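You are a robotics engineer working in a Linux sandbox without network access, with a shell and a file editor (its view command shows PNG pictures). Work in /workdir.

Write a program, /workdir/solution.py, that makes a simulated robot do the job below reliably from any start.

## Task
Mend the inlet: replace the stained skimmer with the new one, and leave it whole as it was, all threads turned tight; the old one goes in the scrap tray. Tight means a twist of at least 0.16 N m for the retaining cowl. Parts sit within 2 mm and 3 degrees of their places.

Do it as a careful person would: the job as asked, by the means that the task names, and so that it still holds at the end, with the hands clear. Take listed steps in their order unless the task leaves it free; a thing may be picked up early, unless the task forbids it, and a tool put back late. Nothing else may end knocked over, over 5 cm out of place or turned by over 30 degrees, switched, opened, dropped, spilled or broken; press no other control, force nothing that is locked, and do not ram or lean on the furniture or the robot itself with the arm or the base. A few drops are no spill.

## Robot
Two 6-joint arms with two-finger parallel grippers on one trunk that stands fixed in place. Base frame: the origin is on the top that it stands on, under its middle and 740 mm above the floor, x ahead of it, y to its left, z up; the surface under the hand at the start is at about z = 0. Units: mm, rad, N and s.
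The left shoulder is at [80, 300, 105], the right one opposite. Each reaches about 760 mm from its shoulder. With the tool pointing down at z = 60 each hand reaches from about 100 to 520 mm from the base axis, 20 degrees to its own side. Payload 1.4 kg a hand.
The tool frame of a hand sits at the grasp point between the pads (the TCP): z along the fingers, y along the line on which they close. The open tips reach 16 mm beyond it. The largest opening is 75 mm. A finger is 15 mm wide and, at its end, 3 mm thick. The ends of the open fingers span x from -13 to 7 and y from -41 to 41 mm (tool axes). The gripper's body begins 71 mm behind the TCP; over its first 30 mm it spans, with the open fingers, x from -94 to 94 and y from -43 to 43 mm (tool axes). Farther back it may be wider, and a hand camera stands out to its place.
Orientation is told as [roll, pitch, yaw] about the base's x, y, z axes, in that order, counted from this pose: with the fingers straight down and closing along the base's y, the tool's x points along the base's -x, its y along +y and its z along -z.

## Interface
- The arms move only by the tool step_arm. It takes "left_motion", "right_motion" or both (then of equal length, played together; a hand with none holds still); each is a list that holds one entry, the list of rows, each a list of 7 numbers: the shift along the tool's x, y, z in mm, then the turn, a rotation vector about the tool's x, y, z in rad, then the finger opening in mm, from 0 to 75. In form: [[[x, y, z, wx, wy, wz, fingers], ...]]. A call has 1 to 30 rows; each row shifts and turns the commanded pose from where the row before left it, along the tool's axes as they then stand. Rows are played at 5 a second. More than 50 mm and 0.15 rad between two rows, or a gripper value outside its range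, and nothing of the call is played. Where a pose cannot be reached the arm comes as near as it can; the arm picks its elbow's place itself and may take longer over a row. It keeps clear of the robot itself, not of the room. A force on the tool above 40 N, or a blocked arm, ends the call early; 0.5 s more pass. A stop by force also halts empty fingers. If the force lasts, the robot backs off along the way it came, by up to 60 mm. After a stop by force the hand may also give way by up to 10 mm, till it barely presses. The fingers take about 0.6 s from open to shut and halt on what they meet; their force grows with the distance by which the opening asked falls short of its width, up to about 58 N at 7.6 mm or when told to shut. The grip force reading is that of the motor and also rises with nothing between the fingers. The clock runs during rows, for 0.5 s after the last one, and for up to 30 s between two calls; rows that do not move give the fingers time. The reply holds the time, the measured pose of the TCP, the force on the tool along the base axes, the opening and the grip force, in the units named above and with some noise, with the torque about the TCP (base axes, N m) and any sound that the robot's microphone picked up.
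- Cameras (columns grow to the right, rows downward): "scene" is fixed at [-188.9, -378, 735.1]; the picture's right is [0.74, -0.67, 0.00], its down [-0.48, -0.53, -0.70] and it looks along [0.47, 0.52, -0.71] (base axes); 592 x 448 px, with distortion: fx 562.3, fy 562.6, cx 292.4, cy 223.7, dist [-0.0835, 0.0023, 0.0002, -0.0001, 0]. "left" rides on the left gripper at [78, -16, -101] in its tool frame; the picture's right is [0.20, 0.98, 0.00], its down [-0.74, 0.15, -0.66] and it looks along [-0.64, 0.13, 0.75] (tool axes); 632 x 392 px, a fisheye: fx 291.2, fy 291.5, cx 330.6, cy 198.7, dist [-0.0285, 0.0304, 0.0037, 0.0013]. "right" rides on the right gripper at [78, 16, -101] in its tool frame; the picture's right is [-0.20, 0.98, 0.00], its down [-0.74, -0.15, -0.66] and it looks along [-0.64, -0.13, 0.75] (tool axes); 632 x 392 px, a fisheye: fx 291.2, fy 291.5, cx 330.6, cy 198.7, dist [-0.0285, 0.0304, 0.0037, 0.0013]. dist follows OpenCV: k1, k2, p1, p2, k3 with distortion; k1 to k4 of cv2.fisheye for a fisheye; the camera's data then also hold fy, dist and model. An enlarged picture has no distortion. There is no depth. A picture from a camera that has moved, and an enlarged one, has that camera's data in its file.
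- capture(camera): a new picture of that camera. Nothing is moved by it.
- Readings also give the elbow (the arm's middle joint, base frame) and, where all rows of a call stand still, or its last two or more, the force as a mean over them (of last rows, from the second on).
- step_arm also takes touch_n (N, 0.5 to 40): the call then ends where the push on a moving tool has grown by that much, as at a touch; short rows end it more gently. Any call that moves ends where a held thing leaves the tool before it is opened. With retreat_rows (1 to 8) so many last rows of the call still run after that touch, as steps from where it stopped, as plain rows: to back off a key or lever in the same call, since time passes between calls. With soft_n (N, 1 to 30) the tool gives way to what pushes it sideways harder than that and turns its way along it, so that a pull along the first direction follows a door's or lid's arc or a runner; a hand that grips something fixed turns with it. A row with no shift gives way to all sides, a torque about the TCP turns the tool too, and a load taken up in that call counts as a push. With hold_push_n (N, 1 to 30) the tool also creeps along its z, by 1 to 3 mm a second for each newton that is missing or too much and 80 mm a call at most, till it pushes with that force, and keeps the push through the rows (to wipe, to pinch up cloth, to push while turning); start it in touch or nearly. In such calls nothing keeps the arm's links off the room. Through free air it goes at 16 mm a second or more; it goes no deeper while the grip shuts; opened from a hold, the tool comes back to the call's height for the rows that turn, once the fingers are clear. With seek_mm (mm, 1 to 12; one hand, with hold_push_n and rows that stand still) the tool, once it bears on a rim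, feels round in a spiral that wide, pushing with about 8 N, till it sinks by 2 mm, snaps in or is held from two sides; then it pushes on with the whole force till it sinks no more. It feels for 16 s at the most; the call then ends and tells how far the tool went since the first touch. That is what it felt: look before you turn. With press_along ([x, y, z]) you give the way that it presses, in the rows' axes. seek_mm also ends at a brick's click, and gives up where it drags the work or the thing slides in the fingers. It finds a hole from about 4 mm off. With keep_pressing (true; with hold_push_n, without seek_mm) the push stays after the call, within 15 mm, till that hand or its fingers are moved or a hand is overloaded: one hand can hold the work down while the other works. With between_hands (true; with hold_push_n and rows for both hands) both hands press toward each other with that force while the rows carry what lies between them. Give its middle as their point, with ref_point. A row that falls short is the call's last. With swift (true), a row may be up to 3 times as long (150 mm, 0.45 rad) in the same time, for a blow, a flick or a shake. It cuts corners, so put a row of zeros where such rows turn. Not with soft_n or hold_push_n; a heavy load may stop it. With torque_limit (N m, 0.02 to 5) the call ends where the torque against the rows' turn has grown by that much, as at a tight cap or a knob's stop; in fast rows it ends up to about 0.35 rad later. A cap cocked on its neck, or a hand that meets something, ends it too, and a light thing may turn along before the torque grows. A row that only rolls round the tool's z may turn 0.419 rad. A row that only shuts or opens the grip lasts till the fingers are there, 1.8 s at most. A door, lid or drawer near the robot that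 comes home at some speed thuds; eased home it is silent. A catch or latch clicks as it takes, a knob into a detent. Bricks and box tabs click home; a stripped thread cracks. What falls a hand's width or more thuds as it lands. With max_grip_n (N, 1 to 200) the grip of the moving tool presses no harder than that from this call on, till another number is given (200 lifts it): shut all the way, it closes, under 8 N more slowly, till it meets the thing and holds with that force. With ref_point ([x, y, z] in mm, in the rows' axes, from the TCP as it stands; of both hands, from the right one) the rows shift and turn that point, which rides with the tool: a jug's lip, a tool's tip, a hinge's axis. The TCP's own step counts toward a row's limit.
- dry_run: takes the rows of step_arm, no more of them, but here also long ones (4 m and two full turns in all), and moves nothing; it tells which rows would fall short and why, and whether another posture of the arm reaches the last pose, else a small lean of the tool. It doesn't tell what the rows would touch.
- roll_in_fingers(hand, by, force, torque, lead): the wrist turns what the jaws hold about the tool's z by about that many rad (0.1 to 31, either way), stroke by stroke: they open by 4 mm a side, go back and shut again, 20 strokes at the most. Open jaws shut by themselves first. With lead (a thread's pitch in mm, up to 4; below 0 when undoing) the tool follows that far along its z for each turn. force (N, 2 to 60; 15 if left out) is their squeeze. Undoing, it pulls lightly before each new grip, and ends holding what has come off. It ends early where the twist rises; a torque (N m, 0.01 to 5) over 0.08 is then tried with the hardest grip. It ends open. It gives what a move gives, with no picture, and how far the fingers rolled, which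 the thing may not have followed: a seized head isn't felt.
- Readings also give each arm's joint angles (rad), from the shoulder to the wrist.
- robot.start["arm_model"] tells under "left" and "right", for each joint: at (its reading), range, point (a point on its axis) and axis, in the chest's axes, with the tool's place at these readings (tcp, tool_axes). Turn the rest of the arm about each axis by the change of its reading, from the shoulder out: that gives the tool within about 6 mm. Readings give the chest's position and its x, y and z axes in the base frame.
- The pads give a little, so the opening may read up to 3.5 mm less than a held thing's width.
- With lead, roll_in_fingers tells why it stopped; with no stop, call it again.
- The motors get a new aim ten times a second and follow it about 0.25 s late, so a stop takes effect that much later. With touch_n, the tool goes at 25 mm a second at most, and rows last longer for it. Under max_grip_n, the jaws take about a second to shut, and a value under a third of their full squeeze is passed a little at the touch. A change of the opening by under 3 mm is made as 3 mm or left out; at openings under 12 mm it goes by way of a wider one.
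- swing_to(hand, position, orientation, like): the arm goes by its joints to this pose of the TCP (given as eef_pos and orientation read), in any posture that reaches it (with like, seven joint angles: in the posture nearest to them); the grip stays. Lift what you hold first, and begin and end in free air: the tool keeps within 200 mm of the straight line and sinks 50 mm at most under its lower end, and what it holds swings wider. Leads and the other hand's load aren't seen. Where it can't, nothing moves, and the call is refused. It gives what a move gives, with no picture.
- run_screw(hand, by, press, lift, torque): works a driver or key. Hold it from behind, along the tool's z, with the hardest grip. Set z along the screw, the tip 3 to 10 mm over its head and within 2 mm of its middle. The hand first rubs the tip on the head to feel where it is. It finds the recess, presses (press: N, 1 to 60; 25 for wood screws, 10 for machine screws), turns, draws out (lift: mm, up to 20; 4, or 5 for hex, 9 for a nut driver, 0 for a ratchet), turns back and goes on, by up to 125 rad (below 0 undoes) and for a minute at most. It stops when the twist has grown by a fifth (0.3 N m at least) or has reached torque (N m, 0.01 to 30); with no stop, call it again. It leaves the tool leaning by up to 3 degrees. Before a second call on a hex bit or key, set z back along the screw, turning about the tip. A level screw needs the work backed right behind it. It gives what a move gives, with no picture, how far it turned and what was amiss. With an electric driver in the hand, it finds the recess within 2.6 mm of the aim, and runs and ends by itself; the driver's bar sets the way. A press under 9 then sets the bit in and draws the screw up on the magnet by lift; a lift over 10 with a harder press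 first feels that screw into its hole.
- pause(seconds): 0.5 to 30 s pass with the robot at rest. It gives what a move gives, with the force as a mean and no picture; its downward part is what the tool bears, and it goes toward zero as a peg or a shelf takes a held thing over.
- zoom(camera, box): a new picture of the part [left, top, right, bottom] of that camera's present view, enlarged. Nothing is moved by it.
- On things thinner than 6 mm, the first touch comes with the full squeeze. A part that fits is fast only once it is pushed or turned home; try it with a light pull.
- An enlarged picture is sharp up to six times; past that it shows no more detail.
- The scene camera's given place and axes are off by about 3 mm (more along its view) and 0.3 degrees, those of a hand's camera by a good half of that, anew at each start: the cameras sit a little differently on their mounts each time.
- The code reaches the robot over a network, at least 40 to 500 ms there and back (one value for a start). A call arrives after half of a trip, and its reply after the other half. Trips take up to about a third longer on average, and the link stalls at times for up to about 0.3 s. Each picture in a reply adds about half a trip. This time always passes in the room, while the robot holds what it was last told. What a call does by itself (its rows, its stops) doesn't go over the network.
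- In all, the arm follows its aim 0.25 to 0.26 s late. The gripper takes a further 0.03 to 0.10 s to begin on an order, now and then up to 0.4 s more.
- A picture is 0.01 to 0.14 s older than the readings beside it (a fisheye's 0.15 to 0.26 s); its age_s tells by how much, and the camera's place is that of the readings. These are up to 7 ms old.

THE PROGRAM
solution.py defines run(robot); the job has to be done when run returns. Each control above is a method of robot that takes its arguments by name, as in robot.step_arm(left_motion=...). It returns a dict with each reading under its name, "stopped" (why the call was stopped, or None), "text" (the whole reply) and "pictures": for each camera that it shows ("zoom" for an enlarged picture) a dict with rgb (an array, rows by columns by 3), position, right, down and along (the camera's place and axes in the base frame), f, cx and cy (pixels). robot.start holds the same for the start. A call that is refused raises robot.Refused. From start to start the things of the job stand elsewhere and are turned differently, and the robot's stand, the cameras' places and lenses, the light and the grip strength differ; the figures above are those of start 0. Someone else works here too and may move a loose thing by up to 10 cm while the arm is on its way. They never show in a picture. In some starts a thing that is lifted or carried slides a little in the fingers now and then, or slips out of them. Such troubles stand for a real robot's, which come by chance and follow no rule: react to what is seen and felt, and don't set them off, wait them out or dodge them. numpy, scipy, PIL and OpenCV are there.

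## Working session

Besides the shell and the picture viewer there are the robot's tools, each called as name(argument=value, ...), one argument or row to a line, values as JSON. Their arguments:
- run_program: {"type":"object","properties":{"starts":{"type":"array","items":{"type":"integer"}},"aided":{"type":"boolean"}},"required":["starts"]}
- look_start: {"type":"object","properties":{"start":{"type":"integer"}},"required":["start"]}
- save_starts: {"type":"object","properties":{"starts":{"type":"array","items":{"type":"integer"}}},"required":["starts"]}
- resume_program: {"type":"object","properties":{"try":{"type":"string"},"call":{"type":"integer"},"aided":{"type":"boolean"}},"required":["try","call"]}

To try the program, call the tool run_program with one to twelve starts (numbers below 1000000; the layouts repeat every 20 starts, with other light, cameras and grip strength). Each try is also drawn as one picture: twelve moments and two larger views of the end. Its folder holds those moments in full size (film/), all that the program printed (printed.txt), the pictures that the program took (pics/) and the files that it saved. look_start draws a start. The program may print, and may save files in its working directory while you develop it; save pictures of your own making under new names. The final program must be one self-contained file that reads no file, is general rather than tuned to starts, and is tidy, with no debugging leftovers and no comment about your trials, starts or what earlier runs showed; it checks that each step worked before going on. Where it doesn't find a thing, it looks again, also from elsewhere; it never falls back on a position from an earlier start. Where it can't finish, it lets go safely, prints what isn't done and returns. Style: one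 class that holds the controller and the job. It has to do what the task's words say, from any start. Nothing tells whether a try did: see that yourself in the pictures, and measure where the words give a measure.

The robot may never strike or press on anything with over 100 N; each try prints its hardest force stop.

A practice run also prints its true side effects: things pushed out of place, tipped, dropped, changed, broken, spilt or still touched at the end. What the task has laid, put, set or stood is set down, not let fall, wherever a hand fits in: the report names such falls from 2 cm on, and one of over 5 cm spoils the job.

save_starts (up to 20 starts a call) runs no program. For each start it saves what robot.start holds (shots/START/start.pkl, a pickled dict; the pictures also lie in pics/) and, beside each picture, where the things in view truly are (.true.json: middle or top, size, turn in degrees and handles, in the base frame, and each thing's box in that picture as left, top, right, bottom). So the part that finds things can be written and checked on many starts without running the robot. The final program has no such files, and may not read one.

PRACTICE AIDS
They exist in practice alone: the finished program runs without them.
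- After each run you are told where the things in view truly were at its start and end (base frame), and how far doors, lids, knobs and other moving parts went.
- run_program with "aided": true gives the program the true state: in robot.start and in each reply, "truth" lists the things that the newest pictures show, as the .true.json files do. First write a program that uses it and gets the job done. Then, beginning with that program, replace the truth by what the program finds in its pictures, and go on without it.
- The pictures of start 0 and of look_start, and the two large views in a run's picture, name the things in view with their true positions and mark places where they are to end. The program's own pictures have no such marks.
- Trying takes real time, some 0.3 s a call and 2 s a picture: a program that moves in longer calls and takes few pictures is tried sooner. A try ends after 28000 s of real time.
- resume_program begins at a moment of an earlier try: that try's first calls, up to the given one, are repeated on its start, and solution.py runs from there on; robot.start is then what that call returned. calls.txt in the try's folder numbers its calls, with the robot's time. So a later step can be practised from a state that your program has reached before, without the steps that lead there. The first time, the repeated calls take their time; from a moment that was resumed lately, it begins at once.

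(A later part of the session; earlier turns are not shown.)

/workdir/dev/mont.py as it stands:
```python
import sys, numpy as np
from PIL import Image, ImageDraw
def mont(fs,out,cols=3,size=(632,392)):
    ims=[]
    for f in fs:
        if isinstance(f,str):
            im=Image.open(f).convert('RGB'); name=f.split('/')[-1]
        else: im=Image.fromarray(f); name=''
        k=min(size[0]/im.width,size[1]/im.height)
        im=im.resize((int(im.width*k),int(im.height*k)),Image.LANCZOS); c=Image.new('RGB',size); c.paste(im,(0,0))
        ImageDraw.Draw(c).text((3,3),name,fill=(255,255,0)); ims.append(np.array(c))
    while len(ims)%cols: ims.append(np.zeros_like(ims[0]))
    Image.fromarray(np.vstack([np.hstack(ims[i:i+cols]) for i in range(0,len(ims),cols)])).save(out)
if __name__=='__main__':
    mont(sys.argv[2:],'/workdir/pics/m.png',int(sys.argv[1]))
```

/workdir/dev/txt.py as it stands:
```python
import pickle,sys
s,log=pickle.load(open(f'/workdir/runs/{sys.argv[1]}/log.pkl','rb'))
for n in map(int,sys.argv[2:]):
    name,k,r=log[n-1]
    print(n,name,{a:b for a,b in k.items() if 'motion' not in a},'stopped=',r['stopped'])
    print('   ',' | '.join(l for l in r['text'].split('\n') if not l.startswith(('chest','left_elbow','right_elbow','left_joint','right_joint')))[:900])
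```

```bash
cd /workdir/dev; sed -n 830,1214p core4.py
```

```text
                    worst = self.learn(hand, sightings)
            if len(sightings) >= len(STATIONS) - 1 and worst < 5:
                return
        raise RuntimeError(f"the {hand} hand gets no steady view of the block")

    def survey(self, hand):
        """Learns an arm's errors and finds out which tray stands on its side."""
        for each in SIDE:
            self.rest(each)
        self.calibrate(hand)
        for tray in (SCRAP, SPARES):
            if tray not in self.hand_at:
                with suppress(RuntimeError):
                    self.find(hand, tray, moved(self.poses[BLOCK], [-10, 175 * SIDE[hand], 0]))
                    self.hand_at[tray] = hand
                    return
        raise RuntimeError(f"no tray is to be seen on the {hand}")

    # ---- taking and placing

    def straddle(self, hand, name, yaw=None):
        """Brings the open fingers down on either side of a part, along its axis, looking at it all the way."""
        part = PARTS[name]
        low, high = part["grasp"], part["tiers"][-1][1] + TIPS + 12

        def above(height):
            pose = self.where(name)
            return frame(pose[:3, 3], lean(pose)) @ upright(UP * height, turn)

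        for _ in range(5):
            if name == NEW:
                self.find(hand, SPARES)
                self.find(hand, NEW, None if NEW in self.poses else self.poses[SPARES])
            first, turn = self.where(name), yaw
            self.opening[hand] = part["opening"]
            if yaw is None:
                guide = UPPER if name == UPPER else self.beneath(first[:3, 3])
                square_to = heading(self.where(guide)) if guide and tilt(first) < 0.06 else None
                turn = self.choose_yaw(hand, carry(first, [UP * low, UP * (low + 25)]), name, None, square_to, lean(first))[0]
            self.travel(hand, above(high))
            self.find(hand, name)
            for height, within in ((low + 13, 1.3), (low, 1.0)):
                change = gap(first, self.where(name))
                if np.linalg.norm(change[:3]) > 10 or np.linalg.norm(change[3:5]) > 0.1:
                    break
                self.move(hand, above(height), 8.0, within)
                if not self.observe(hand, name, reach=5.0):
                    break
            else:
                if np.linalg.norm(gap(self.tool(hand), above(low))[:3]) > 1.3:
                    self.move(hand, above(low), 4.0, 1.0)
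                return
        raise RuntimeError(f"the fingers do not get round the {name}")

    def clasp(self, hand, name, force=200.0):
        self.grip(hand, 0, force)
        if not -5 < self.state[hand + "_width"] - 2 * PARTS[name]["tiers"][0][0] < 0.3:
            self.grip(hand, PARTS[name]["opening"])
            raise RuntimeError(f"the fingers did not shut on the {name}")
        tool, pose = self.tool(hand), self.where(name)
        self.held[name] = (hand, inverse(tool) @ frame(pose[:3, 3], lean(pose)) @ frame(turn=UP * heading(tool)))

    def release(self, name):
        hand = self.held[name][0]
        self.poses[name] = frame(self.where(name)[:3, 3], UP * heading(self.where(name)))
        del self.held[name]
        self.grip(hand, PARTS[name]["opening"])
        if name in self.built:
            del self.poses[name]

    def holding(self, name, foot, yaw):
        """The tool's pose that puts a held part upright with its foot at a place."""
        return frame(foot, UP * yaw) @ inverse(self.held[name][1])

    def spacer_held(self, hand):
        """Tells whether the white ring's lower edge shows where the lifted stack has its foot."""
        pose = self.where(UPPER)
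        view = self.view(hand, self.surroundings(UPPER, pose, 8.0))
        arc = ring(19, 0, 120)[:, :3]
        arc = arc[arc[:, :2] @ unit(carry(inverse(pose), view["eye"][:3, 3])[:2]) > 13]
        pixels = project(view, carry(inverse(view["eye"]) @ pose, [arc - 1.8 * UP, arc + 2.5 * UP]))
        below, above = view["layers"][LIGHT].ravel()[pixel_index(view, pixels)].mean(1)
        return above - below > 0.3

    def raise_off(self, name):
        """Lifts a held part straight off what it stands on."""
        hand, foot = self.held[name][0], self.where(name)[:3, 3]
        yaw = self.yaw(hand, self.tool(hand))
        self.built.pop(name, None)
        self.poses.pop(name, None)
        if tilt(self.where(name)) > 0.06:
            rise = UP * (2 + PARTS[name]["tiers"][0][0] * np.sin(tilt(self.where(name))))
            self.move(hand, moved(self.tool(hand), rise), 3.0)
            foot = foot + rise
        self.move(hand, self.holding(name, foot + 5.5 * UP, yaw), 1.5, 1.3)
        self.check_grip(name)
        if name == UPPER and not self.spacer_held(hand):
            self.put_down(name)
            self.poses[name] = moved(self.poses[name], 0, 0.2 * UP)
            raise RuntimeError("the spacer ring stayed behind")
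        rise = self.safe_height(hand, self.holding(name, foot, yaw), 7.0) - self.holding(name, foot, yaw)[2, 3]
        for height in np.linspace(5.5, rise, int(np.ceil(max(0, rise - 9) / 25)) + 1)[1:]:
            self.move(hand, self.holding(name, foot + height * UP, yaw), 4.0, 1.5)
            self.check_grip(name)

    def pick(self, hand, name):
        if name not in self.held:
            self.straddle(hand, name)
            self.clasp(hand, name)
            self.raise_off(name)

    def touch_down(self, name, foot, yaw, press):
        hand = self.held[name][0]
        self.play(hand, self.rows_to(hand, self.holding(name, foot - 2 * UP, yaw), 0.8), touch_n=5.0)
        self.play(hand, self.still(hand, 6), hold_push_n=press)

    def set_down(self, name, foot):
        """Stands a held part on the table or in a tray."""
        hand = self.held[name][0]
        yaw = self.choose_yaw(hand, [foot + UP * PARTS[name]["grasp"]], name)[0]
        self.travel(hand, self.holding(name, foot + 12 * UP, yaw))
        self.measure_grip(name)
        self.move(hand, self.holding(name, foot + 5 * UP, yaw), 3.0, 1.5)
        for _ in range(3):
            self.touch_down(name, foot, yaw, 5.0)
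            if self.where(name)[2, 3] < foot[2] + 4.5:
                break
        else:
            raise RuntimeError(f"something is in the way of the {name}")
        self.release(name)
        standing = self.observe(hand, name)
        self.withdraw(hand, name)
        if not standing:
            self.find(hand, name)

    def put_down(self, name):
        """Lets go of a part in the safest way: where it is, if it is low or over the inlet, or else at a free place."""
        hand, place = self.held[name][0], self.where(name)[:3, 3]
        if name in self.built:
            return self.release(name)
        foot, yaw = self.resting_place(name, place), self.yaw(hand, self.tool(hand))
        if place[2] - foot[2] > 14:
            if not self.over_inlet(place):
                return self.set_down(name, self.free_place(hand, name))
            self.move(hand, self.holding(name, [*foot[:2], place[2]], yaw), 3.0, 1.0)
        for _ in range(3):
            self.touch_down(name, foot, yaw, 5.0)
            if self.where(name)[2, 3] < foot[2] + 4.5:
                break
        self.release(name)
        self.poses[name] = moved(self.poses[name], foot - self.poses[name][:3, 3])

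    def withdraw(self, hand, name):
        tool, foot = self.tool(hand), self.where(name)[:3, 3]
        self.move(hand, upright([*tool[:2, 3], foot[2] + PARTS[name]["tiers"][0][1] + TIPS + 8], self.yaw(hand, tool)), 8.0)

    def free_place(self, hand, name):
        """A place on the near side of the block where a part and the open hand have room."""
        block, radius = self.poses[BLOCK][:3, 3], PARTS[name]["tiers"][0][0]
        first = 125.0 if name == COWL else 100.0
        toward = np.arctan2(-block[1], -block[0])
        rated = []
        for distance, angle in grid(first + np.arange(0, 61, 15.0), toward + steps(1.2, 0.15)):
            foot = np.array([block[0] + distance * np.cos(angle), block[1] + distance * np.sin(angle), 0.0])
            room = self.clearance(ring(radius, 0, 12, foot[:2])[:, :3] - 100 * UP, name)
            wish = -0.5 if name == COWL else 0.2
            rated.append((min(room, 45.0) - 0.2 * distance - 12 * abs(angle - toward - wish), tuple(foot)))
        for _, foot in sorted(rated, reverse=True)[:12]:
            if self.choose_yaw(hand, [foot + UP * PARTS[name]["grasp"]], name)[1] > 9:
                return np.array(foot)
        raise RuntimeError(f"there is no free place for the {name}")

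    def put_aside(self, hand, name):
        self.pick(hand, name)
        self.set_down(name, self.free_place(hand, name))

    def seat(self, name, height, yaw=None):
        """Lowers a held part over what is built and presses it onto its seat, which is at this height."""
        hand = self.held[name][0]
        top = max([BOSS_TIERS[-1][1]] + [level + PARTS[part]["tiers"][-1][1] for part, level in self.built.items()])
        if yaw is None:
            axis = self.poses[BLOCK][:3, 3]
            yaw = self.choose_yaw(hand, [axis + UP * (level + PARTS[name]["grasp"]) for level in (height, top + 7)], name)[0]
        for _ in range(4):
            axis = self.poses[BLOCK][:3, 3]
            self.travel(hand, self.holding(name, axis + UP * (top + 7), yaw))
            self.find(hand, BLOCK)
            if np.linalg.norm(self.poses[BLOCK][:2, 3] - axis[:2]) < 15:
                break
        levels = [level for level in (top + 4, top - 13, top - 35) if level > height + 10] + [height + 7, height + 5]
        for level in levels:
            self.check_grip(name)
            goal = self.holding(name, self.poses[BLOCK][:3, 3] + UP * level, yaw)
            self.move(hand, goal, 3.0, 0.6 if level < height + 6 else 1.0)
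            self.observe(hand, BLOCK, reach=5.0)
        foot = self.poses[BLOCK][:3, 3] + UP * height
        self.check_grip(name)
        self.touch_down(name, foot, yaw, 8.0)
        for attempt in range(3):
            self.observe(hand, BLOCK, reach=5.0)
            foot = self.poses[BLOCK][:3, 3] + UP * height
            if abs(self.check_grip(name)[2, 3] - foot[2] + 1.5) < 3.3:
                return
            self.play(hand, self.still(hand, 8), hold_push_n=10.0, **({"seek_mm": 4.0} if attempt else {}))
        raise RuntimeError(f"the {name} does not go down onto its seat")

    def fit_part(self, hand, name):
        self.pick(hand, name)
        seat = frame(UP * PARTS[name]["seat"])
        self.seat(name, seat[2, 3])
        self.release(name)
        pose = self.on_block(hand, name, seat)
        seated = pose is not None and np.linalg.norm(pose[:3, 3] - seat[:3, 3]) < 2.2 and tilt(pose) < 0.04
        if seated:
            del self.poses[name]
            self.built[name] = seat[2, 3]
        self.withdraw(hand, name)
        if not seated:
            raise RuntimeError(f"the {name} does not sit in its place")

    def scrap_skimmer(self, hand):
        self.pick(hand, OLD)
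        for _ in range(4):
            middle = self.poses[SCRAP][:3, 3] * [1, 1, 0]
            yaw = self.choose_yaw(hand, [middle + UP * (TRAY_FLOOR + PARTS[OLD]["grasp"])], OLD, wish=0.0)[0]
            self.travel(hand, self.holding(OLD, middle + 40 * UP, yaw))
            self.find(hand, SCRAP)
            if np.linalg.norm(self.poses[SCRAP][:2, 3] - middle[:2]) < 20:
                break
        self.set_down(OLD, self.poses[SCRAP][:3, 3] + UP * TRAY_FLOOR)
        self.find(hand, SCRAP)
        if (np.abs((inverse(self.poses[SCRAP]) @ self.poses[OLD])[:2, 3]) > [45, 35]).any():
            raise RuntimeError(f"the {OLD} is not in the {SCRAP}")

    # ---- the cowl's thread

    def stroke_ends(self, hand):
        bearing = self.bearing(hand, self.poses[BLOCK][:3, 3])
        return bearing - 1.72, bearing + 1.72

    def turn_cowl(self, angle, pace, **options):
        """Turns the held cowl about the inlet's axis, following the thread. Gives the angle that the hand turned."""
        hand, foot = self.held[COWL][0], self.where(COWL)[:3, 3]
        start = self.yaw(hand, self.tool(hand))
        turns = np.linspace(0, angle, int(abs(angle) / pace) + 2)[1:]
        poses = [self.holding(COWL, foot + UP * THREAD_PITCH * turn / (2 * np.pi), start + turn) for turn in turns]
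        self.play(hand, self.rows_through(hand, poses) + self.still(hand, 1), **options)
        return self.yaw(hand, self.tool(hand)) - start

    def regrip_cowl(self, hand, yaw, force=200.0):
        if COWL in self.held:
            self.release(COWL)
        self.move(hand, upright(self.where(COWL)[:3, 3] + UP * PARTS[COWL]["grasp"], yaw), 10.0)
        self.find(hand, BLOCK)
        self.move(hand, upright(self.where(COWL)[:3, 3] + UP * PARTS[COWL]["grasp"], yaw), 10.0, 1.2)
        self.clasp(hand, COWL, force)

    def cowl_rise(self, hand):
        """Measures how far the cowl stands above its seat."""
        pose = self.on_block(hand, COWL, frame(UP * self.built[COWL]))
        if pose is None:
            raise RuntimeError(f"the {COWL} is not to be seen on the block")
        self.built[COWL] = pose[2, 3]
        return pose[2, 3] - PARTS[COWL]["seat"]

    def unscrew_cowl(self, hand):
        """Turns the cowl till its thread has run out and it follows a light lift."""
        self.straddle(hand, COWL, self.stroke_ends(hand)[0])
        for number in range(12):
            start, end = self.stroke_ends(hand)
            if number:
                self.regrip_cowl(hand, start)
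            else:
                self.clasp(hand, COWL)
            self.unscrewed += self.turn_cowl(end - start, 0.13)
            if self.unscrewed > 2 * np.pi * THREAD_LENGTH / THREAD_PITCH + 0.5:
                tool = self.tool(hand)
                self.move(hand, moved(tool, 4 * UP), 0.8, 1.2)
                if self.cowl_rise(hand) > THREAD_LENGTH + 1.5:
                    del self.built[COWL]
                    self.check_grip(COWL)
                    self.raise_off(COWL)
                    return
                self.move(hand, tool, 0.8, 1.0)
            self.cowl_rise(hand)
        raise RuntimeError(f"the {COWL} does not come off")

    def screw_cowl(self, hand):
        if COWL in self.built:
            self.straddle(hand, COWL, self.stroke_ends(hand)[1])
            self.clasp(hand, COWL, TURNING_GRIP)
        else:
            self.pick(hand, COWL)
            self.seat(COWL, PARTS[COWL]["seat"] + THREAD_LENGTH, self.stroke_ends(hand)[1])
            self.built[COWL] = self.where(COWL)[2, 3] - self.poses[BLOCK][2, 3]
        for number in range(12):
            end, start = self.stroke_ends(hand)
            if number:
                self.regrip_cowl(hand, start, TURNING_GRIP if number < 7 else 200.0)
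            stopped = self.turn_cowl(end - start, 0.08, torque_limit=0.25) > end - start + 0.06
            if self.cowl_rise(hand) < 1.2 and (stopped or number >= 7) and self.tighten_cowl(hand):
                self.release(COWL)
                self.withdraw(hand, COWL)
                return
        raise RuntimeError(f"the {COWL} does not get tight")

    def tighten_cowl(self, hand):
        """Turns on in small steps till the twist is well over what is asked, or begins to carry the block along."""
        self.regrip_cowl(hand, self.stroke_ends(hand)[1] - 1.0)
        before = None
        for _ in range(24):
            self.play(hand, [[0.0, 0.0, 0.0, 0.0, 0.0, 0.03, 0.0]] + self.still(hand, 1))
            self.find(hand, BLOCK)
            before = heading(self.poses[BLOCK]) if before is None else before
            twist, dragged = self.state[hand + "_torque"][2], wrap(before - heading(self.poses[BLOCK]))
            if twist > 0.55 or twist > 0.25 and dragged > 0.015:
                return True
        return False

    # ---- the job

    def remove_cowl(self):
        if COWL in self.built:
            self.unscrew_cowl(self.hand_at[SPARES])
        self.put_aside(self.hand_at[SPARES], COWL)

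    def remove_skimmer(self):
        self.rest(self.hand_at[SPARES])
        self.scrap_skimmer(self.hand_at[SCRAP])

    def fit_skimmer(self):
        hand = self.hand_at[SPARES]
        self.rest(self.hand_at[SCRAP])
        if NEW not in self.poses and NEW not in self.held:
            self.travel(hand, upright(self.poses[SPARES][:3, 3] * [1, 1, 0] + [-20, 0, 110], 0.0))
        self.fit_part(hand, NEW)

    def insist(self, step):
        """Does a step, with further tries after trouble. A part that has slid is first put down, to be taken anew."""
        for tries_left in (4, 3, 2, 1, 0):
            try:
                for name in list(self.held):
                    if name in self.built or not self.measure_grip(name):
                        self.put_down(name)
                return step()
            except RuntimeError as trouble:
                if not tries_left:
                    raise
                print(f"Trying again: {trouble}.")

    def let_go(self):
        for name in list(self.held) * 2:
            with suppress(RuntimeError, self.robot.Refused):
                if name in self.held:
                    self.put_down(name)
        for hand in SIDE:
            with suppress(RuntimeError, self.robot.Refused):
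                if BLOCK in self.poses and not self.load(hand):
                    self.rest(hand)

    def mend(self):
        plan = [("find the inlet", self.find_inlet),
                ("look round with the right hand", lambda: self.survey("right")),
                ("look round with the left hand", lambda: self.survey("left")),
                ("take the cowl off", self.remove_cowl),
                ("take the rings and cones off", lambda: self.put_aside(self.hand_at[SPARES], UPPER)),
                ("put the stained skimmer in the scrap tray", self.remove_skimmer),
                ("fit the new skimmer", self.fit_skimmer),
                ("fit the rings and cones", lambda: self.fit_part(self.hand_at[SPARES], UPPER)),
                ("screw the cowl on tight", lambda: self.screw_cowl(self.hand_at[SPARES]))]
        for hand in SIDE:
            self.find_camera_mount(hand)
        try:
            while plan:
                self.insist(plan[0][1])
                plan.pop(0)
        except (RuntimeError, self.robot.Refused) as trouble:
            print(f"Stopped: {trouble}. Not done: {'; '.join(words for words, _ in plan)}.")
        self.let_go()
        if not plan:
            print("The inlet is mended.")


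def run(robot):
    InletJob(robot).mend()
```

```bash
cd /workdir/dev; ls ../runs/020_start46 | head -20; ls ../runs/020_start46/film; grep -n "" ../runs/020_start46/dev.txt | awk -F'#' '{split($2,a," "); if (a[1]>=195 && a[1]<=240) print}' | cut -c1-220 | head -120
```

```text
calls.txt
dev.txt
film
film.png
log.pkl
pics
printed.txt
s0005.jpg
s0007.jpg
s0009.jpg
s0011.jpg
s0013.jpg
s0016.jpg
s0019.jpg
s0021.jpg
s0023.jpg
s0025.jpg
s0027.jpg
s0030.jpg
s0032.jpg
00_0s.png
01_34s.png
02_77s.png
03_148s.png
04_213s.png
05_297s.png
06_416s.png
07_575s.png
08_750s.png
09_933s.png
10_1093s.png
11_1279s.png
257:#195 t360   . 6 rows hold_pus=8 l [290.6  88.   60. ] [-0.8  0.7 57.3] F [1.1, 1.2, 8.7] -0.06 w 36.7 51.7 q1.06
258:#196 t360   fit inlet blo ok 1.00/114 [290.   86.5  -1.3] d [-1.2 -0.8 -0.9] tilt 0.2 yaw -0.4
259:#197 t360   fit new skimm ok 0.66/109 [290.1  87.4  42.1] d [ 0.1  0.3 -0.4] tilt 0.1 yaw 57.3
260:#198 t364   . 4 rows max_grip=200 l [290.7  88.2  60.1] [-0.9  0.8 57.4] F [0.8, 0.9, -0.4] 0.02 w 47.8 0.1 q1.06
261:#199 t364   fit inlet blo ok 1.00/114 [290.3  86.5  -0.7] d [0.4 0.  0.5] tilt 0.1 yaw -0.3
262:#200 t364   fit new skimm ok 0.64/111 [290.4  87.5  42.5] d [ 0.1  1.  -0.7] tilt 0.4 yaw -0.3
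263:#201 t367   . 4 rows touch_n=12.5 l [289.9  87.3  77. ] [-0.2 -0.  57.3] F [-0.5, -0.1, 0.3] 0.01 w 47.8 0.1 q1.14
264:#201 t367 > fit_part left stack of rings and cones
265:#201 t367 > straddle left stack of rings and cones
266:#202 t368   . 3 rows  l [290.7  86.9  88.8] [-0.2 -0.3 57.2] F [-1.2, -0.1, -0.9] 0.0 w 53.8 0.0 q1.19
267:#203 t371   . 8 rows  l [182.8  13.3  90.1] [-0.2  0.1 33.3] F [-0.1, 0.4, -0.5] -0.01 w 53.8 0.1 q1.19
268:#204 t372   . 2 rows  l [180.9  13.3  86.3] [ 0.4 -0.1 33.2] F [0.3, -0.1, 0.4] 0.03 w 53.8 0.0 q1.19
269:#205 t372   fit stack of  ok 0.92/163 [182.3  14.7   0.8] d [ 0.8  1.6 -0.9] tilt 1.0 yaw 3.2
270:#206 t376   . 8 rows touch_n=12.5 l [181.7  14.9  31.7] [-0.2  0.1 33.4] F [-0.2, -0.1, 0.6] 0.03 w 53.8 0.0 q0.96
271:#207 t376   fit stack of  ok 0.86/152 [182.6  14.2   1.4] d [ 0.3 -0.5  0.6] tilt 1.1 yaw 3.2
272:#208 t378   . 3 rows touch_n=12.5 l [182.3  14.3  19. ] [-0.1  0.  32.9] F [-0.2, -0.4, 0.1] -0.02 w 53.8 0.0 q0.91
273:#209 t378   fit stack of  ok 0.86/150 [182.5  14.    1.4] d [-0.  -0.2 -0.1] tilt 1.1 yaw 3.2
274:#210 t381   . 6 rows max_grip=200 l [182.1  14.4  18.7] [-0.1  0.  32.9] F [-0.6, -0.2, 2.2] 0.0 w 37.2 51.7 q0.91
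275:#210 t381 > raise_off stack of rings and cones
276:#211 t382   . 5 rows touch_n=12.5 l [181.8  14.4  22.8] [ 0.   0.1 32.9] F [0.2, 0.6, -2.8] -0.05 w 37.2 51.6 q0.93
277:#212 t384   . 2 rows touch_n=12.5 l [182.7  13.7  24. ] [-0.1  0.1 33. ] F [-0.1, 0.5, -2.4] 0.02 w 37.2 52.3 q0.93
278:#213 t384   fit stack of  ok 0.82/127 [182.7  13.7   6.8] d [-0.4  0.4  0.1] tilt 1.2 yaw 33.0
279:#213 t384 > spacer_held left
280:#214 t384 < spacer_held True
281:#214 t384 > seat stack of rings and cones 53.0
282:#215 t389   . 16 rows  l [290.1  85.4  90.8] [ 0.  -1.3 37.6] F [-0.8, 0.6, -0.6] 0.04 w 36.2 52.0 q1.20
283:#216 t389   fit inlet blo ok 1.00/93 [291.5  87.7  -0.5] d [1.2 1.2 0.3] tilt 0.1 yaw -0.1
284:#217 t389   fit stack of  FAIL 0.11/16 [287.   87.1  68.7] d [-3.4  1.5 -4.9] tilt 5.1 yaw 37.6
285:#217 t389   fit stack of  FAIL 0.22/31 [290.2  82.8  62.7] d [ -0.2  -2.8 -10.8] tilt 17.5 yaw 37.4
286:#217 t389 !! seat RuntimeError('the stack of rings and cones has slid in the fingers')
287:#217 t389 !! fit_part RuntimeError('the stack of rings and cones has slid in the fingers')
288:#218 t389   fit stack of  FAIL 0.14/21 [287.   87.3  69.1] d [-3.4  1.7 -4.5] tilt 3.7 yaw 37.6
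289:#218 t389   fit stack of  FAIL 0.15/18 [288.9  81.5  74.7] d [-1.5 -4.1  1.1] tilt 23.3 yaw 37.9
290:#218 t389 > put_down stack of rings and cones
291:#219 t401   . 2 rows touch_n=12.5 l [291.6  87.6  90.8] [ 0.1 -1.3 37.6] F [-0.8, -0.2, -0.1] -0.01 w 36.2 52.5 q1.21
292:#220 t407   . 29 rows touch_n=5 l [290.8  89.6  75.2] [ 0.  -0.7 37.6] F [-0.3, 0.7, 0.8] 0.02 w 36.2 52.0 q1.15
293:#221 t409   . 6 rows hold_pus=5 l [290.8  89.7  74.9] [-0.  -0.6 37.6] F [2.1, 0.6, 6.7] 0.02 w 36.2 52.3 q1.14
294:#222 t411   . 10 rows touch_n=5 l [290.6  88.8  75.3] [-0.1 -0.7 37.4] F [-0.1, 0.9, 1.8] -0.01 w 36.2 52.0 q1.14
295:#223 t413   . 6 rows hold_pus=5 l [290.7  89.7  74.9] [-0.1 -0.6 37.5] F [0.6, -0.7, 6.1] 0.0 w 36.2 51.9 q1.14
296:#224 t414   . 10 rows touch_n=5 l [290.3  88.9  75.2] [-0.1 -0.6 37.4] F [0.4, -0.5, 0.3] 0.01 w 36.2 52.5 q1.14
297:#225 t416   . 6 rows hold_pus=5 l [290.9  89.7  75.1] [-0.1 -0.6 37.5] F [-0.6, -0.1, 3.6] 0.02 w 36.2 51.7 q1.14
298:#226 t418   . 4 rows max_grip=200 l [290.4  89.7  74. ] [-0.1 -0.7 37.5] F [0.1, 1.4, 0.0] -0.01 w 54.2 0.1 q1.14
299:#226 t418 > fit_part left stack of rings and cones
300:#226 t418 > straddle left stack of rings and cones
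301:#227 t420   . 5 rows  l [292.5  90.8 117. ] [-0.1 -1.1 37.5] F [0.4, -1.4, -0.5] 0.03 w 54.2 0.0 q1.31
302:#228 t421   . 2 rows  l [290.5  89.5 117.9] [-0.1 -1.1 37.4] F [-0.4, -0.9, -0.8] -0.01 w 54.2 0.1 q1.31
303:#229 t423   . 5 rows  l [291.7  89.1 137.6] [ 0.4  0.1 37.5] F [-0.3, 0.5, -0.7] 0.06 w 54.2 0.0 q1.40
304:#230 t423   fit stack of  FAIL 0.10/17 [288.5  85.2  58.9] d [-3.1 -2.5  6.4] tilt 0.3 yaw 37.5
305:#231 t423   scan stack of rings and cones 0.26 [[285.0, 80.0, 32.0], [172.0, 115.0, 0.0], [204.0, 83.0, 0.0]]
306:#232 t423   fit stack of  FAIL 0.11/19 [288.1  85.3  59.2] d [-3.5 -2.4  6.7] tilt 0.4 yaw -0.0
307:#233 t423   fit stack of  FAIL 0.37/65 [291.3  88.7  15.8] d [  6.2   8.9 -16.2] tilt 0.5 yaw 0.0
308:#234 t423   fit stack of  FAIL 0.15/27 [172.2 113.4  -3.8] d [ 0.7 -1.5 -3.8] tilt 0.9 yaw 0.0
309:#235 t423   fit stack of  FAIL 0.08/13 [203.6  81.2   2.3] d [ 0.  -1.7  2.3] tilt 0.9 yaw 0.0
310:#236 t423   fit stack of  FAIL 0.15/11 [302.3  94.2  56.8] d [ 0.7 -0.2 -2.8] tilt 22.6 yaw 1.6
311:#236 t423   fit stack of  FAIL 0.15/11 [300.9 100.8  59.6] d [-0.5  2.6 -1.6] tilt 31.0 yaw 4.9
312:#236 t423   fit stack of  FAIL 0.15/12 [302.8  97.6  57.8] d [-1.4 -0.5 -4.4] tilt 27.4 yaw 3.7
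313:#236 t423   fit stack of  FAIL 0.18/15 [298.4  95.1  69.9] d [ 0.8 -3.3  9.9] tilt 32.6 yaw 3.4
314:#237 t423   fit stack of  FAIL 0.39/28 [297.2  84.3  37.6] d [ 3.9 -4.7 -2. ] tilt 24.9 yaw -0.4
315:#237 t423   fit stack of  FAIL 0.42/30 [286.1  93.2  37.4] d [-3.9  4.6 -1. ] tilt 24.4 yaw 2.9
316:#237 t423   fit stack of  FAIL 0.39/31 [296.3  84.4  36.5] d [ 6.3 -1.3 -1.2] tilt 23.1 yaw 0.3
317:#237 t423   fit stack of  FAIL 0.23/19 [293.4  84.4  38.7] d [ 0.2 -0.3  0.8] tilt 19.3 yaw 1.3
318:#238 t423   fit stack of  FAIL 0.28/20 [162.3 120.8  13.9] d [ 2.9 -4.   8.4] tilt 28.2 yaw -3.5
319:#238 t423   fit stack of  FAIL 0.29/23 [149.  130.9  -6.3] d [ -4.3   5.1 -11.8] tilt 32.8 yaw -5.0
320:#238 t423   fit stack of  FAIL 0.27/21 [160.7 118.7   6.8] d [ 2.1 -1.5  3.9] tilt 24.1 yaw -2.7
321:#238 t423   fit stack of  FAIL 0.23/37 [170.5 125.5   4.4] d [-0.7  1.9 -2.5] tilt 24.3 yaw -1.3
322:#239 t423   fit stack of  FAIL 0.17/12 [190.2 101.5  -3.9] d [ -3.2   3.7 -12.5] tilt 20.4 yaw -1.6
323:#239 t423   fit stack of  FAIL 0.24/18 [195.1  89.5  14. ] d [ 1.5 -4.4  6.7] tilt 15.1 yaw -0.9
324:#239 t423   fit stack of  FAIL 0.14/12 [198.9  96.3  12.3] d [-0.5 -1.3  2.7] tilt 17.2 yaw -0.7
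325:#239 t423   fit stack of  FAIL 0.16/20 [195.6  94.   -7.9] d [ -2.    2.5 -13.7] tilt 12.1 yaw -0.5
326:#240 t438   . 7 rows  l [290.7  86.4 135.8] [-0.2 -0.  -2.4] F [-0.6, 0.5, -0.7] 0.04 w 74.9 0.1 q1.41
```

```bash
cd /workdir/dev; python3 -c "
import mont
R='../runs/020_start46/'
mont.mont([R+'s%04d.jpg'%n for n in (213,216,217,230,232,234)],'/workdir/pics/m.png',3,(560,400))
"; python3 txt.py 020_start46 215 | cut -c1-900
```

```text
215 step_arm {} stopped= None
    clock: 389.1 | left_eef_pos: [289.5, 89.1, 92.2] | left_orientation: [0.0, -0.007, 0.653] | left_force: [-0.8, 0.6, -0.6] | left_torque: [0.02, 0.01, 0.04] | left_width: 36.2 | left_grip_force: 52.0 | right_eef_pos: [266.4, -295.0, 130.3] | right_orientation: [0.005, -0.052, 0.002] | right_force: [-0.1, -0.9, -0.3] | right_torque: [0.02, 0.03, 0.0] | right_width: 53.8 | right_grip_force: 0.0 | left joints allow a turn about the tool's z of: [3.491, -0.698]
```

View /workdir/pics/m.png

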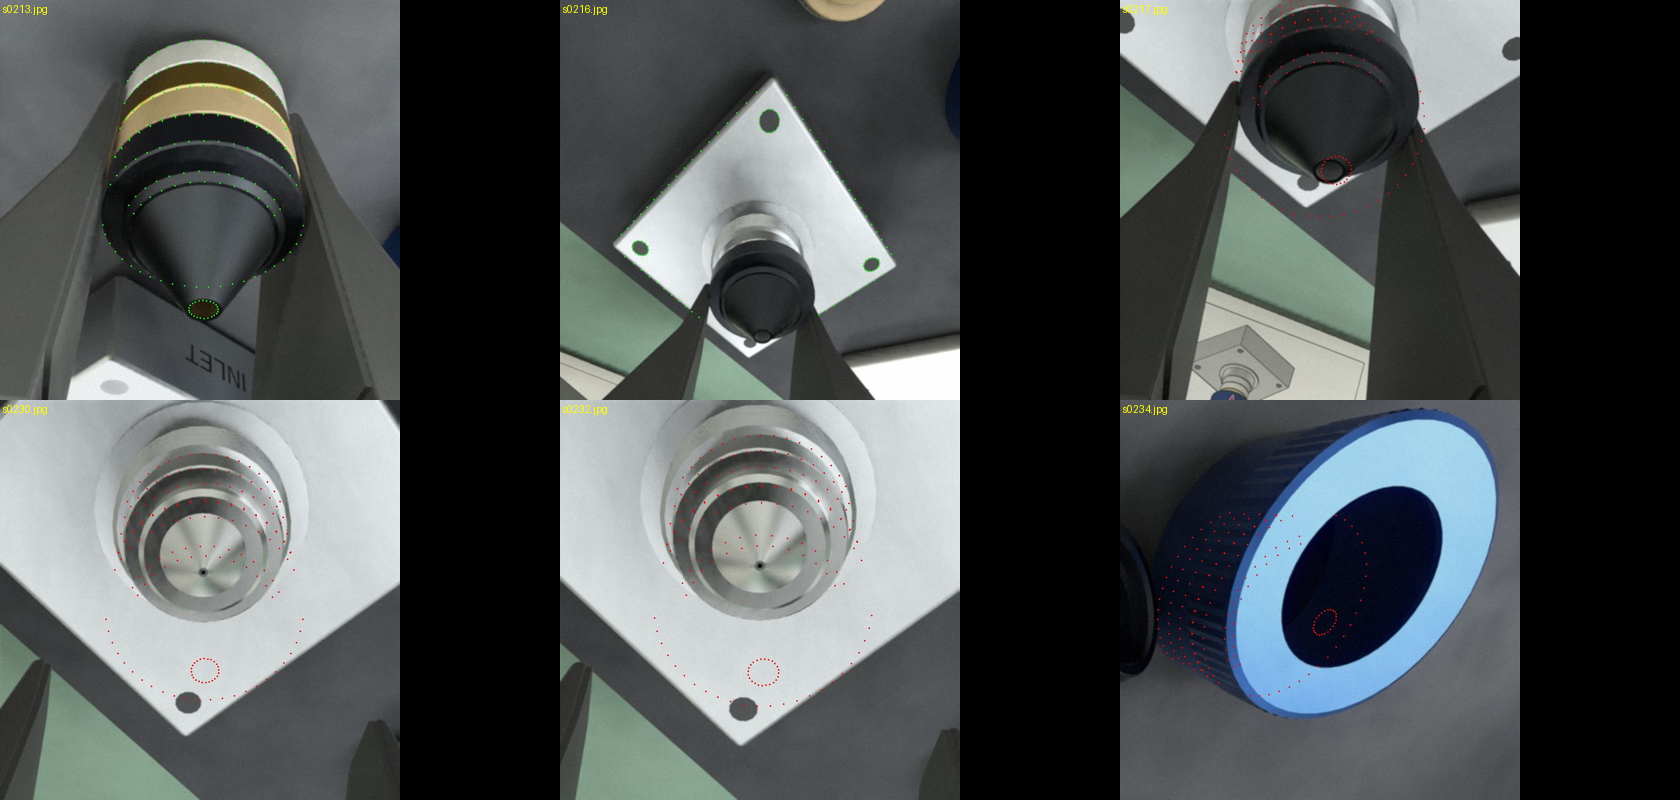

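View /workdir/runs/020_start46/film.png

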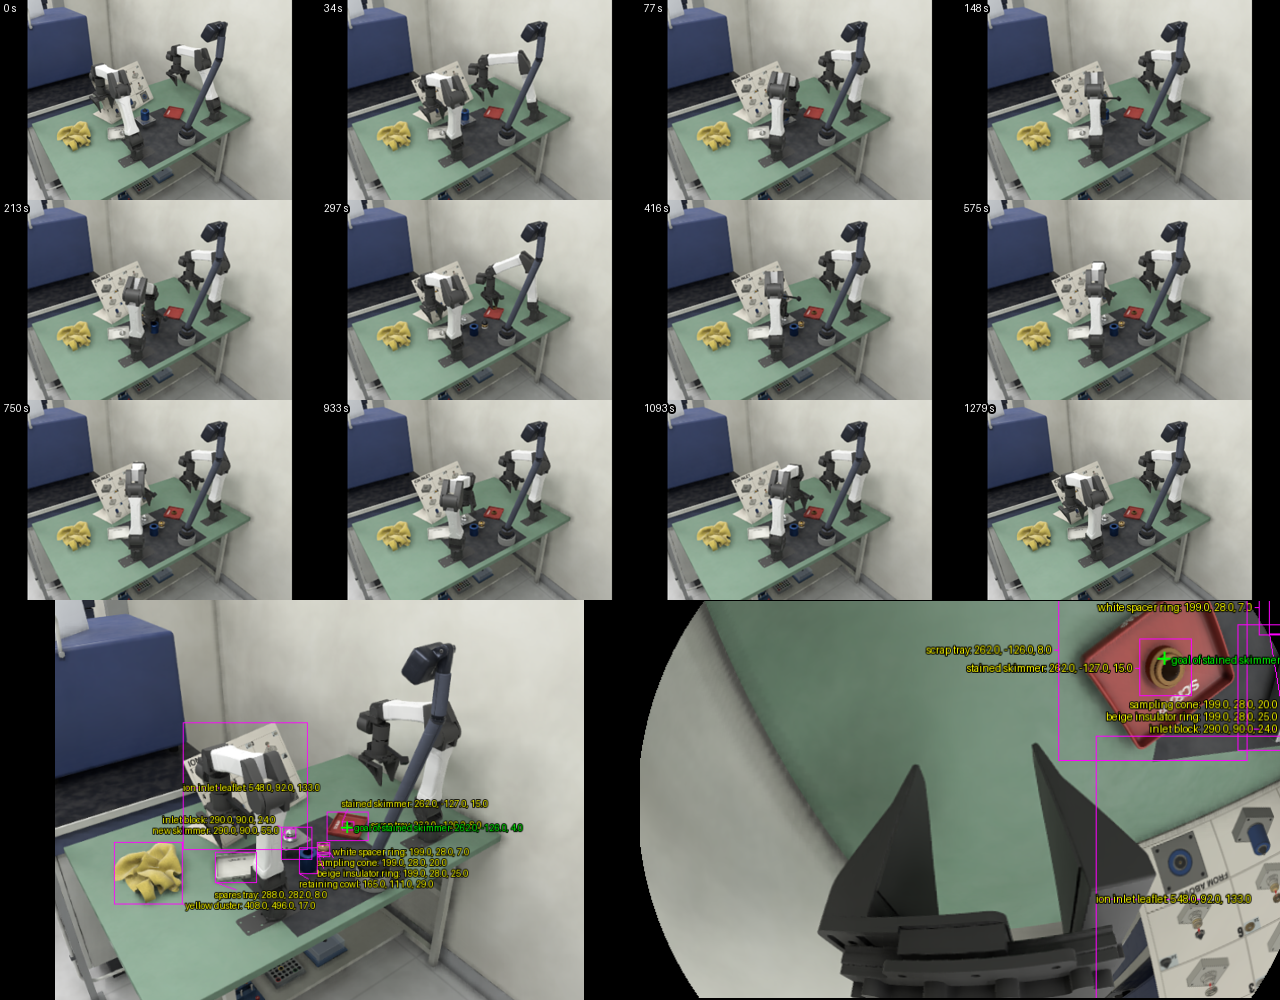

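```bash
cd /workdir/dev; ls ../runs | tr '\n' ' '; echo; grep -l "SLIP\|has slid\|went slack" ../runs/*/dev.txt; for r in $(grep -l "SLIP\|has slid\|went slack" ../runs/*/dev.txt); do echo "== $r"; grep -m1 -B9 "SLIP\|has slid\|went slack" $r | cut -c1-170; done
```

```text
002_start17 003_start0 004_start0 004_start4 005_start0 007_start0 008_start0 009_start0 010_start0 011_start0 012_start0 013_start0 014_start0 015_start0 016_start0 016_start17 017_start0 018_start0 018_start1 018_start12 018_start13 018_start18 018_start2 018_start5 018_start6 019_start22 019_start23 019_start24 019_start27 019_start28 019_start29 019_start30 019_start31 019_start32 019_start34 019_start35 019_start36 020_start22 020_start31 020_start34 020_start40 020_start41 020_start42 020_start45 020_start46 020_start53 020_start57 020_start58 020_start59 
../runs/020_start45/dev.txt
../runs/020_start46/dev.txt
../runs/020_start53/dev.txt
../runs/020_start57/dev.txt
== ../runs/020_start45/dev.txt
#243 t410 > raise_off retaining cowl
#244 t412   . 5 rows touch_n=13.4 l [113.8  57.6  27.4] [  0.2  -0.1 -77.5] F [0.4, -1.3, -0.8] -0.03 w 52.6 56.1 q0.94
#245 t413   . 3 rows touch_n=13.4 l [114.1  58.4  28.7] [  0.2  -0.2 -77.4] F [0.4, -0.8, -1.8] -0.02 w 52.6 55.8 q0.94
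#246 t413   fit retaining ok 0.94/81 [114.3  58.3   6.5] d [-0.1  0.  -0. ] tilt 0.8 yaw -77.4
#246 t413 > seat retaining cowl 40.5 0.69
#247 t414   . 2 rows touch_n=13.4 l [114.2  59.5  34. ] [  0.2  -0.1 -77.4] F [-0.1, 0.4, -1.4] -0.01 w 52.6 55.1 q0.96
#248 t419   . 19 rows  l [240.6   1.  138.7] [ 0.6  0.6 39.4] F [-0.9, 0.6, -1.4] -0.01 w 52.6 55.2 q1.44
#249 t419   fit inlet blo ok 0.96/88 [240.5   0.7  -0.7] d [ 0.5  0.8 -0.2] tilt 0.0 yaw 0.7
#250 t419   fit retaining ok 0.92/83 [240.1   1.2 112.1] d [-0.2  0.1 -4.3] tilt 0.6 yaw 39.4
#250 t419 !! seat RuntimeError('the retaining cowl has slid in the fingers')
== ../runs/020_start46/dev.txt
#212 t384   . 2 rows touch_n=12.5 l [182.7  13.7  24. ] [-0.1  0.1 33. ] F [-0.1, 0.5, -2.4] 0.02 w 37.2 52.3 q0.93
#213 t384   fit stack of  ok 0.82/127 [182.7  13.7   6.8] d [-0.4  0.4  0.1] tilt 1.2 yaw 33.0
#213 t384 > spacer_held left
#214 t384 < spacer_held True
#214 t384 > seat stack of rings and cones 53.0
#215 t389   . 16 rows  l [290.1  85.4  90.8] [ 0.  -1.3 37.6] F [-0.8, 0.6, -0.6] 0.04 w 36.2 52.0 q1.20
#216 t389   fit inlet blo ok 1.00/93 [291.5  87.7  -0.5] d [1.2 1.2 0.3] tilt 0.1 yaw -0.1
#217 t389   fit stack of  FAIL 0.11/16 [287.   87.1  68.7] d [-3.4  1.5 -4.9] tilt 5.1 yaw 37.6
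#217 t389   fit stack of  FAIL 0.22/31 [290.2  82.8  62.7] d [ -0.2  -2.8 -10.8] tilt 17.5 yaw 37.4
#217 t389 !! seat RuntimeError('the stack of rings and cones has slid in the fingers')
== ../runs/020_start53/dev.txt
#135 t257   . 6 rows max_grip=200 r [239.3  44.5  60.5] [ 0.   0.1 -0.8] F [0.0, 0.0, 0.9] 0.04 w 37.0 59.8 q1.20
#135 t257 > raise_off stained skimmer
#136 t258   . 5 rows touch_n=13.6 r [239.8  44.9  64.5] [ 0.   0.1 -0.8] F [-0.9, -0.7, -0.5] -0.02 w 37.0 59.6 q1.22
#137 t260   . 2 rows touch_n=13.6 r [239.6  44.4  65. ] [ 0.   0.2 -1. ] F [-0.4, 0.2, -0.7] 0.05 w 37.0 59.8 q1.22
#138 t260   fit stained s ok 0.79/131 [240.7  44.7  46.7] d [ 0.5  0.2 -0.5] tilt 0.4 yaw -1.0
#139 t261   . 4 rows touch_n=13.6 r [237.8  44.   73.4] [ 0.2 -0.5 -0.8] F [1.0, 1.3, 0.1] -0.01 w 37.0 59.8 q1.24
#140 t261   fit stained s ok 0.78/129 [239.3  44.2  55. ] d [ 0.1 -0.1 -0.2] tilt 0.2 yaw -0.8
#141 t264   . 16 rows  r [237.7   2.   73.4] [ 0.4 -0.2 -1.5] F [1.2, 0.9, -0.2] 0.02 w 0.0 45.8 q1.17
#141 t264   NOTE ['stopped in row 5 (right hand): the held thing left the tool; the commanded pose is now the measured one']
#141 t264 !! SLIP RuntimeError('the stained skimmer slipped out of the fingers')
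== ../runs/020_start57/dev.txt
#241 t444   . 6 rows max_grip=200 l [164.1 111.   21.9] [-0.2  0.1 -1.3] F [-0.6, -1.3, -0.5] -0.01 w 53.0 57.3 q0.95
#241 t444 > raise_off retaining cowl
#242 t446   . 5 rows touch_n=12.9 l [165.  110.4  26. ] [-0.3  0.  -1.4] F [0.1, 0.1, -2.3] -0.01 w 53.0 56.7 q0.96
#243 t447   . 2 rows touch_n=12.9 l [165.1 110.6  27.4] [ 0.1  0.  -1.4] F [0.1, 0.2, -1.3] -0.03 w 53.0 57.3 q0.98
#244 t447   fit retaining ok 0.97/84 [166.  111.    5.6] d [-0.2  0.8  0.1] tilt 0.3 yaw -1.4
#244 t447 > seat retaining cowl 40.5 0.98
#245 t450   . 5 rows touch_n=12.9 l [164.8 110.2  49.4] [ 0.1  0.1 -1.4] F [0.0, 0.5, -1.6] 0.01 w 53.0 56.7 q1.07
#246 t452   . 18 rows  l [203.2 105.8  92.7] [-0.  -0.  16.7] F [-0.8, 0.4, -0.2] 0.0 w 0.0 44.5 q1.24
#246 t452   NOTE ['stopped in row 6 (left hand): the held thing left the tool; the commanded pose is now the measured one']
#246 t452 !! SLIP RuntimeError('the retaining cowl slipped out of the fingers')
```

```bash
cd /workdir/dev; cat devtail.py; cat build.py; cat full.py; cat ed.py
```

```text
import pickle,time,traceback
T0=time.time()
np.set_printoptions(precision=2,suppress=True,linewidth=200)
_spot=spot; _sweep=sweep; LAST={}
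def spot(*a,**k):
    r=_spot(*a,**k); LAST['spot']=r; return r
def sweep(*a,**k):
    r=_sweep(*a,**k); LAST['sweep']=r; return r
class Dev(InletJob):
    def __init__(s,robot):
        s.log=[]; s.out=open('dev.txt','w'); s.snaps={}; s.depth=0
        if 'SNAP' in globals():
            import base64,zlib
            s.__dict__.update(pickle.loads(zlib.decompress(base64.b64decode(SNAP)))); s.robot=robot
            for p in s.lens.values(): p['rgb']=np.zeros(p['rgb'],np.uint8)
            s.base=s.__dict__.get('total',0)
        else:
            s.base=0
            super().__init__(robot)
    def snap(s):
        d={k:v for k,v in s.__dict__.items() if k not in('robot','log','out','snaps','base','depth')}
        d['state']={k:v for k,v in s.state.items() if k!='pictures'}
        d['lens']={c:{**p,'rgb':p['rgb'].shape} for c,p in s.lens.items()}
        d['total']=s.n()
        s.snaps[d['total']]=pickle.dumps(d)
    def n(s): return s.base+len(s.log)
    def say(s,*a): print('#%d t%.0f'%(s.n(),s.state['clock']),*a,file=s.out,flush=True)
    def call(s,name,**k):
        s.snap(); r=super().call(name,**k)
        s.log.append((name,k,{**r,'pictures':{c:{**p,'rgb':cv2.imencode('.jpg',p['rgb'],[cv2.IMWRITE_JPEG_QUALITY,95,cv2.IMWRITE_JPEG_SAMPLING_FACTOR,cv2.IMWRITE_JPEG_SAMPLING_FACTOR_444])[1]} for c,p in r.get('pictures',{}).items()}}))
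        if name not in('capture','zoom'):
            h='left' if 'left_motion' in k else 'right'
            extra=[l[:110] for l in r['text'].split('\n') if not l.startswith(('left_','right_','chest','clock','left joints','right joints')) and 'by as much as was asked' not in l]
            s.show(h,'  . %d rows %s'%(len(k[h+'_motion'][0]),' '.join('%s=%.3g'%(a[:8],b) for a,b in k.items() if 'motion' not in a)))
            if extra: s.say('  NOTE',extra)
        return r
    def show(s,h,tag=''):
        T=s.tool(h); L=s.state; e=np.degrees(Rotation.from_matrix(T[:3,:3]@DOWN).as_euler('xyz'))
        s.say(tag,h[0],T[:3,3].round(1),e.round(1),'F',L[h+'_force'],L[h+'_torque'][2],'w',L[h+'_width'],L[h+'_grip_force'],'q%.2f'%L[h+'_joint angles'][4])
    def fit(s,view,name,guess,*a,**k):
        r=super().fit(view,name,guess,*a,**k); pose,oe,cov=LAST['spot']
        t=[t for t in s.state.get('truth',[]) if t['name']=={UPPER:'white spacer ring'}.get(name,name) and 'centre' in t]
        s.say('  fit',name[:9],'ok' if r[0] is not None else 'FAIL','%.2f/%d'%(oe.mean(),oe.sum()),pose[:3,3].round(1),'d',(pose[:3,3]-guess[:3,3]).round(1),'tilt %.1f yaw %.1f'%(np.degrees(tilt(pose)),np.degrees(heading(pose))),
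              *(['true',t[0]['centre'][:2],t[0]['foot_top_z'][0],t[0]['tilt'],t[0]['yaw']] if t else []))
        im=view['rgb'].copy()
        for u in outline(view,pose,s.model(view,name)(pose))[0]:
            if np.abs(u).max()<3000: cv2.circle(im,(int(round(u[0])),int(round(u[1]))),1,(0,255,0) if r[0] is not None else (255,0,0),-1)
        cv2.imwrite('s%04d.jpg'%s.n(),im[...,::-1],[cv2.IMWRITE_JPEG_QUALITY,80])
        return r
    def scan(s,view,name,*a):
        r=super().scan(view,name,*a); s.say('  scan',name,'%.2f'%LAST['sweep'][0][0],[p[:3,3].round().tolist() for p in r]); return r
    def learn(s,h,x):
        r=super().learn(h,x); s.say('  learn %.1f'%r,np.degrees(s.errors[h][:9]).round(1),s.errors[h][15:].round(),s.poses[BLOCK][:2,3]); return r
    def save(s):
        s.snap(); pickle.dump((s.robot.start,s.log),open('log.pkl','wb')); pickle.dump(s.snaps,open('snaps.pkl','wb')); s.say('real %.0f cpu %.0f'%(time.time()-T0,time.process_time()))
def _mind(s,h):
    try: InletJob.mind_load(s,h)
    except RuntimeError as e: s.say('!! SLIP',repr(e)); raise
Dev.mind_load=_mind
def _wrap(n):
    def f(s,*a,**k):
        s.say('>',n,*[x if isinstance(x,str) else np.round(x,2) for x in a if isinstance(x,(str,float)) or getattr(x,'shape',0)==(3,)])
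        try: r=getattr(InletJob,n)(s,*a,**k)
        except Exception as e: s.say('!!',n,repr(e)); raise
        if r is not None and not isinstance(r,np.ndarray) or n=='free_place': s.say('<',n,r)
        return r
    setattr(Dev,n,f)
for _n in WRAP if 'WRAP' in globals() else 'find_inlet calibrate straddle raise_off set_down free_place seat fit_part scrap_skimmer put_aside cowl_rise unscrew_cowl screw_cowl tighten_cowl turn_cowl let_go survey remove_skimmer fit_skimmer put_down spacer_held'.split(): _wrap(_n)
def run(robot):
    d=Dev(robot)
    try: exp(d)
    finally: d.save()
import sys,pickle,zlib,base64
# build.py core exp [run call]
s=open(sys.argv[1]).read().split('\n\ndef run(')[0]+open('devtail.py').read()+open(sys.argv[2]).read()
if len(sys.argv)>3:
    sn=pickle.load(open(f'../runs/{sys.argv[3]}/snaps.pkl','rb'))[int(sys.argv[4])]
    s+='\nSNAP=%r\n'%base64.b64encode(zlib.compress(sn))
open('../solution.py','w').write(s)
def exp(d): d.mend()
class Ed:
    def __init__(s,f='/workdir/dev/core4.py'): s.f=f; s.s=open(f).read()
    def __call__(s,a,b):
        assert s.s.count(a)==1,(s.s.count(a),a); s.s=s.s.replace(a,b)
    def method(s,name,new):
        import re
        m=re.search(r'^    (@staticmethod\n    )?def %s\(.*?(?=^    (?:def |@|# ----)|^def |\Z)'%name,s.s,re.S|re.M); assert m,name
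        s.s=s.s[:m.start()]+(new.strip('\n')+'\n\n' if new.strip() else '')+s.s[m.end():]
    def func(s,name,new):
        import re
        m=re.search(r'^def %s\(.*?(?=^(?:def |class |# ----))'%name,s.s,re.S|re.M); assert m,name
        s.s=s.s[:m.start()]+(new.strip('\n')+'\n\n\n' if new.strip() else '')+s.s[m.end():]
    def __enter__(s): return s
    def __exit__(s,t,*a):
        if t is None: compile(s.s,s.f,'exec'); open(s.f,'w').write(s.s)
```

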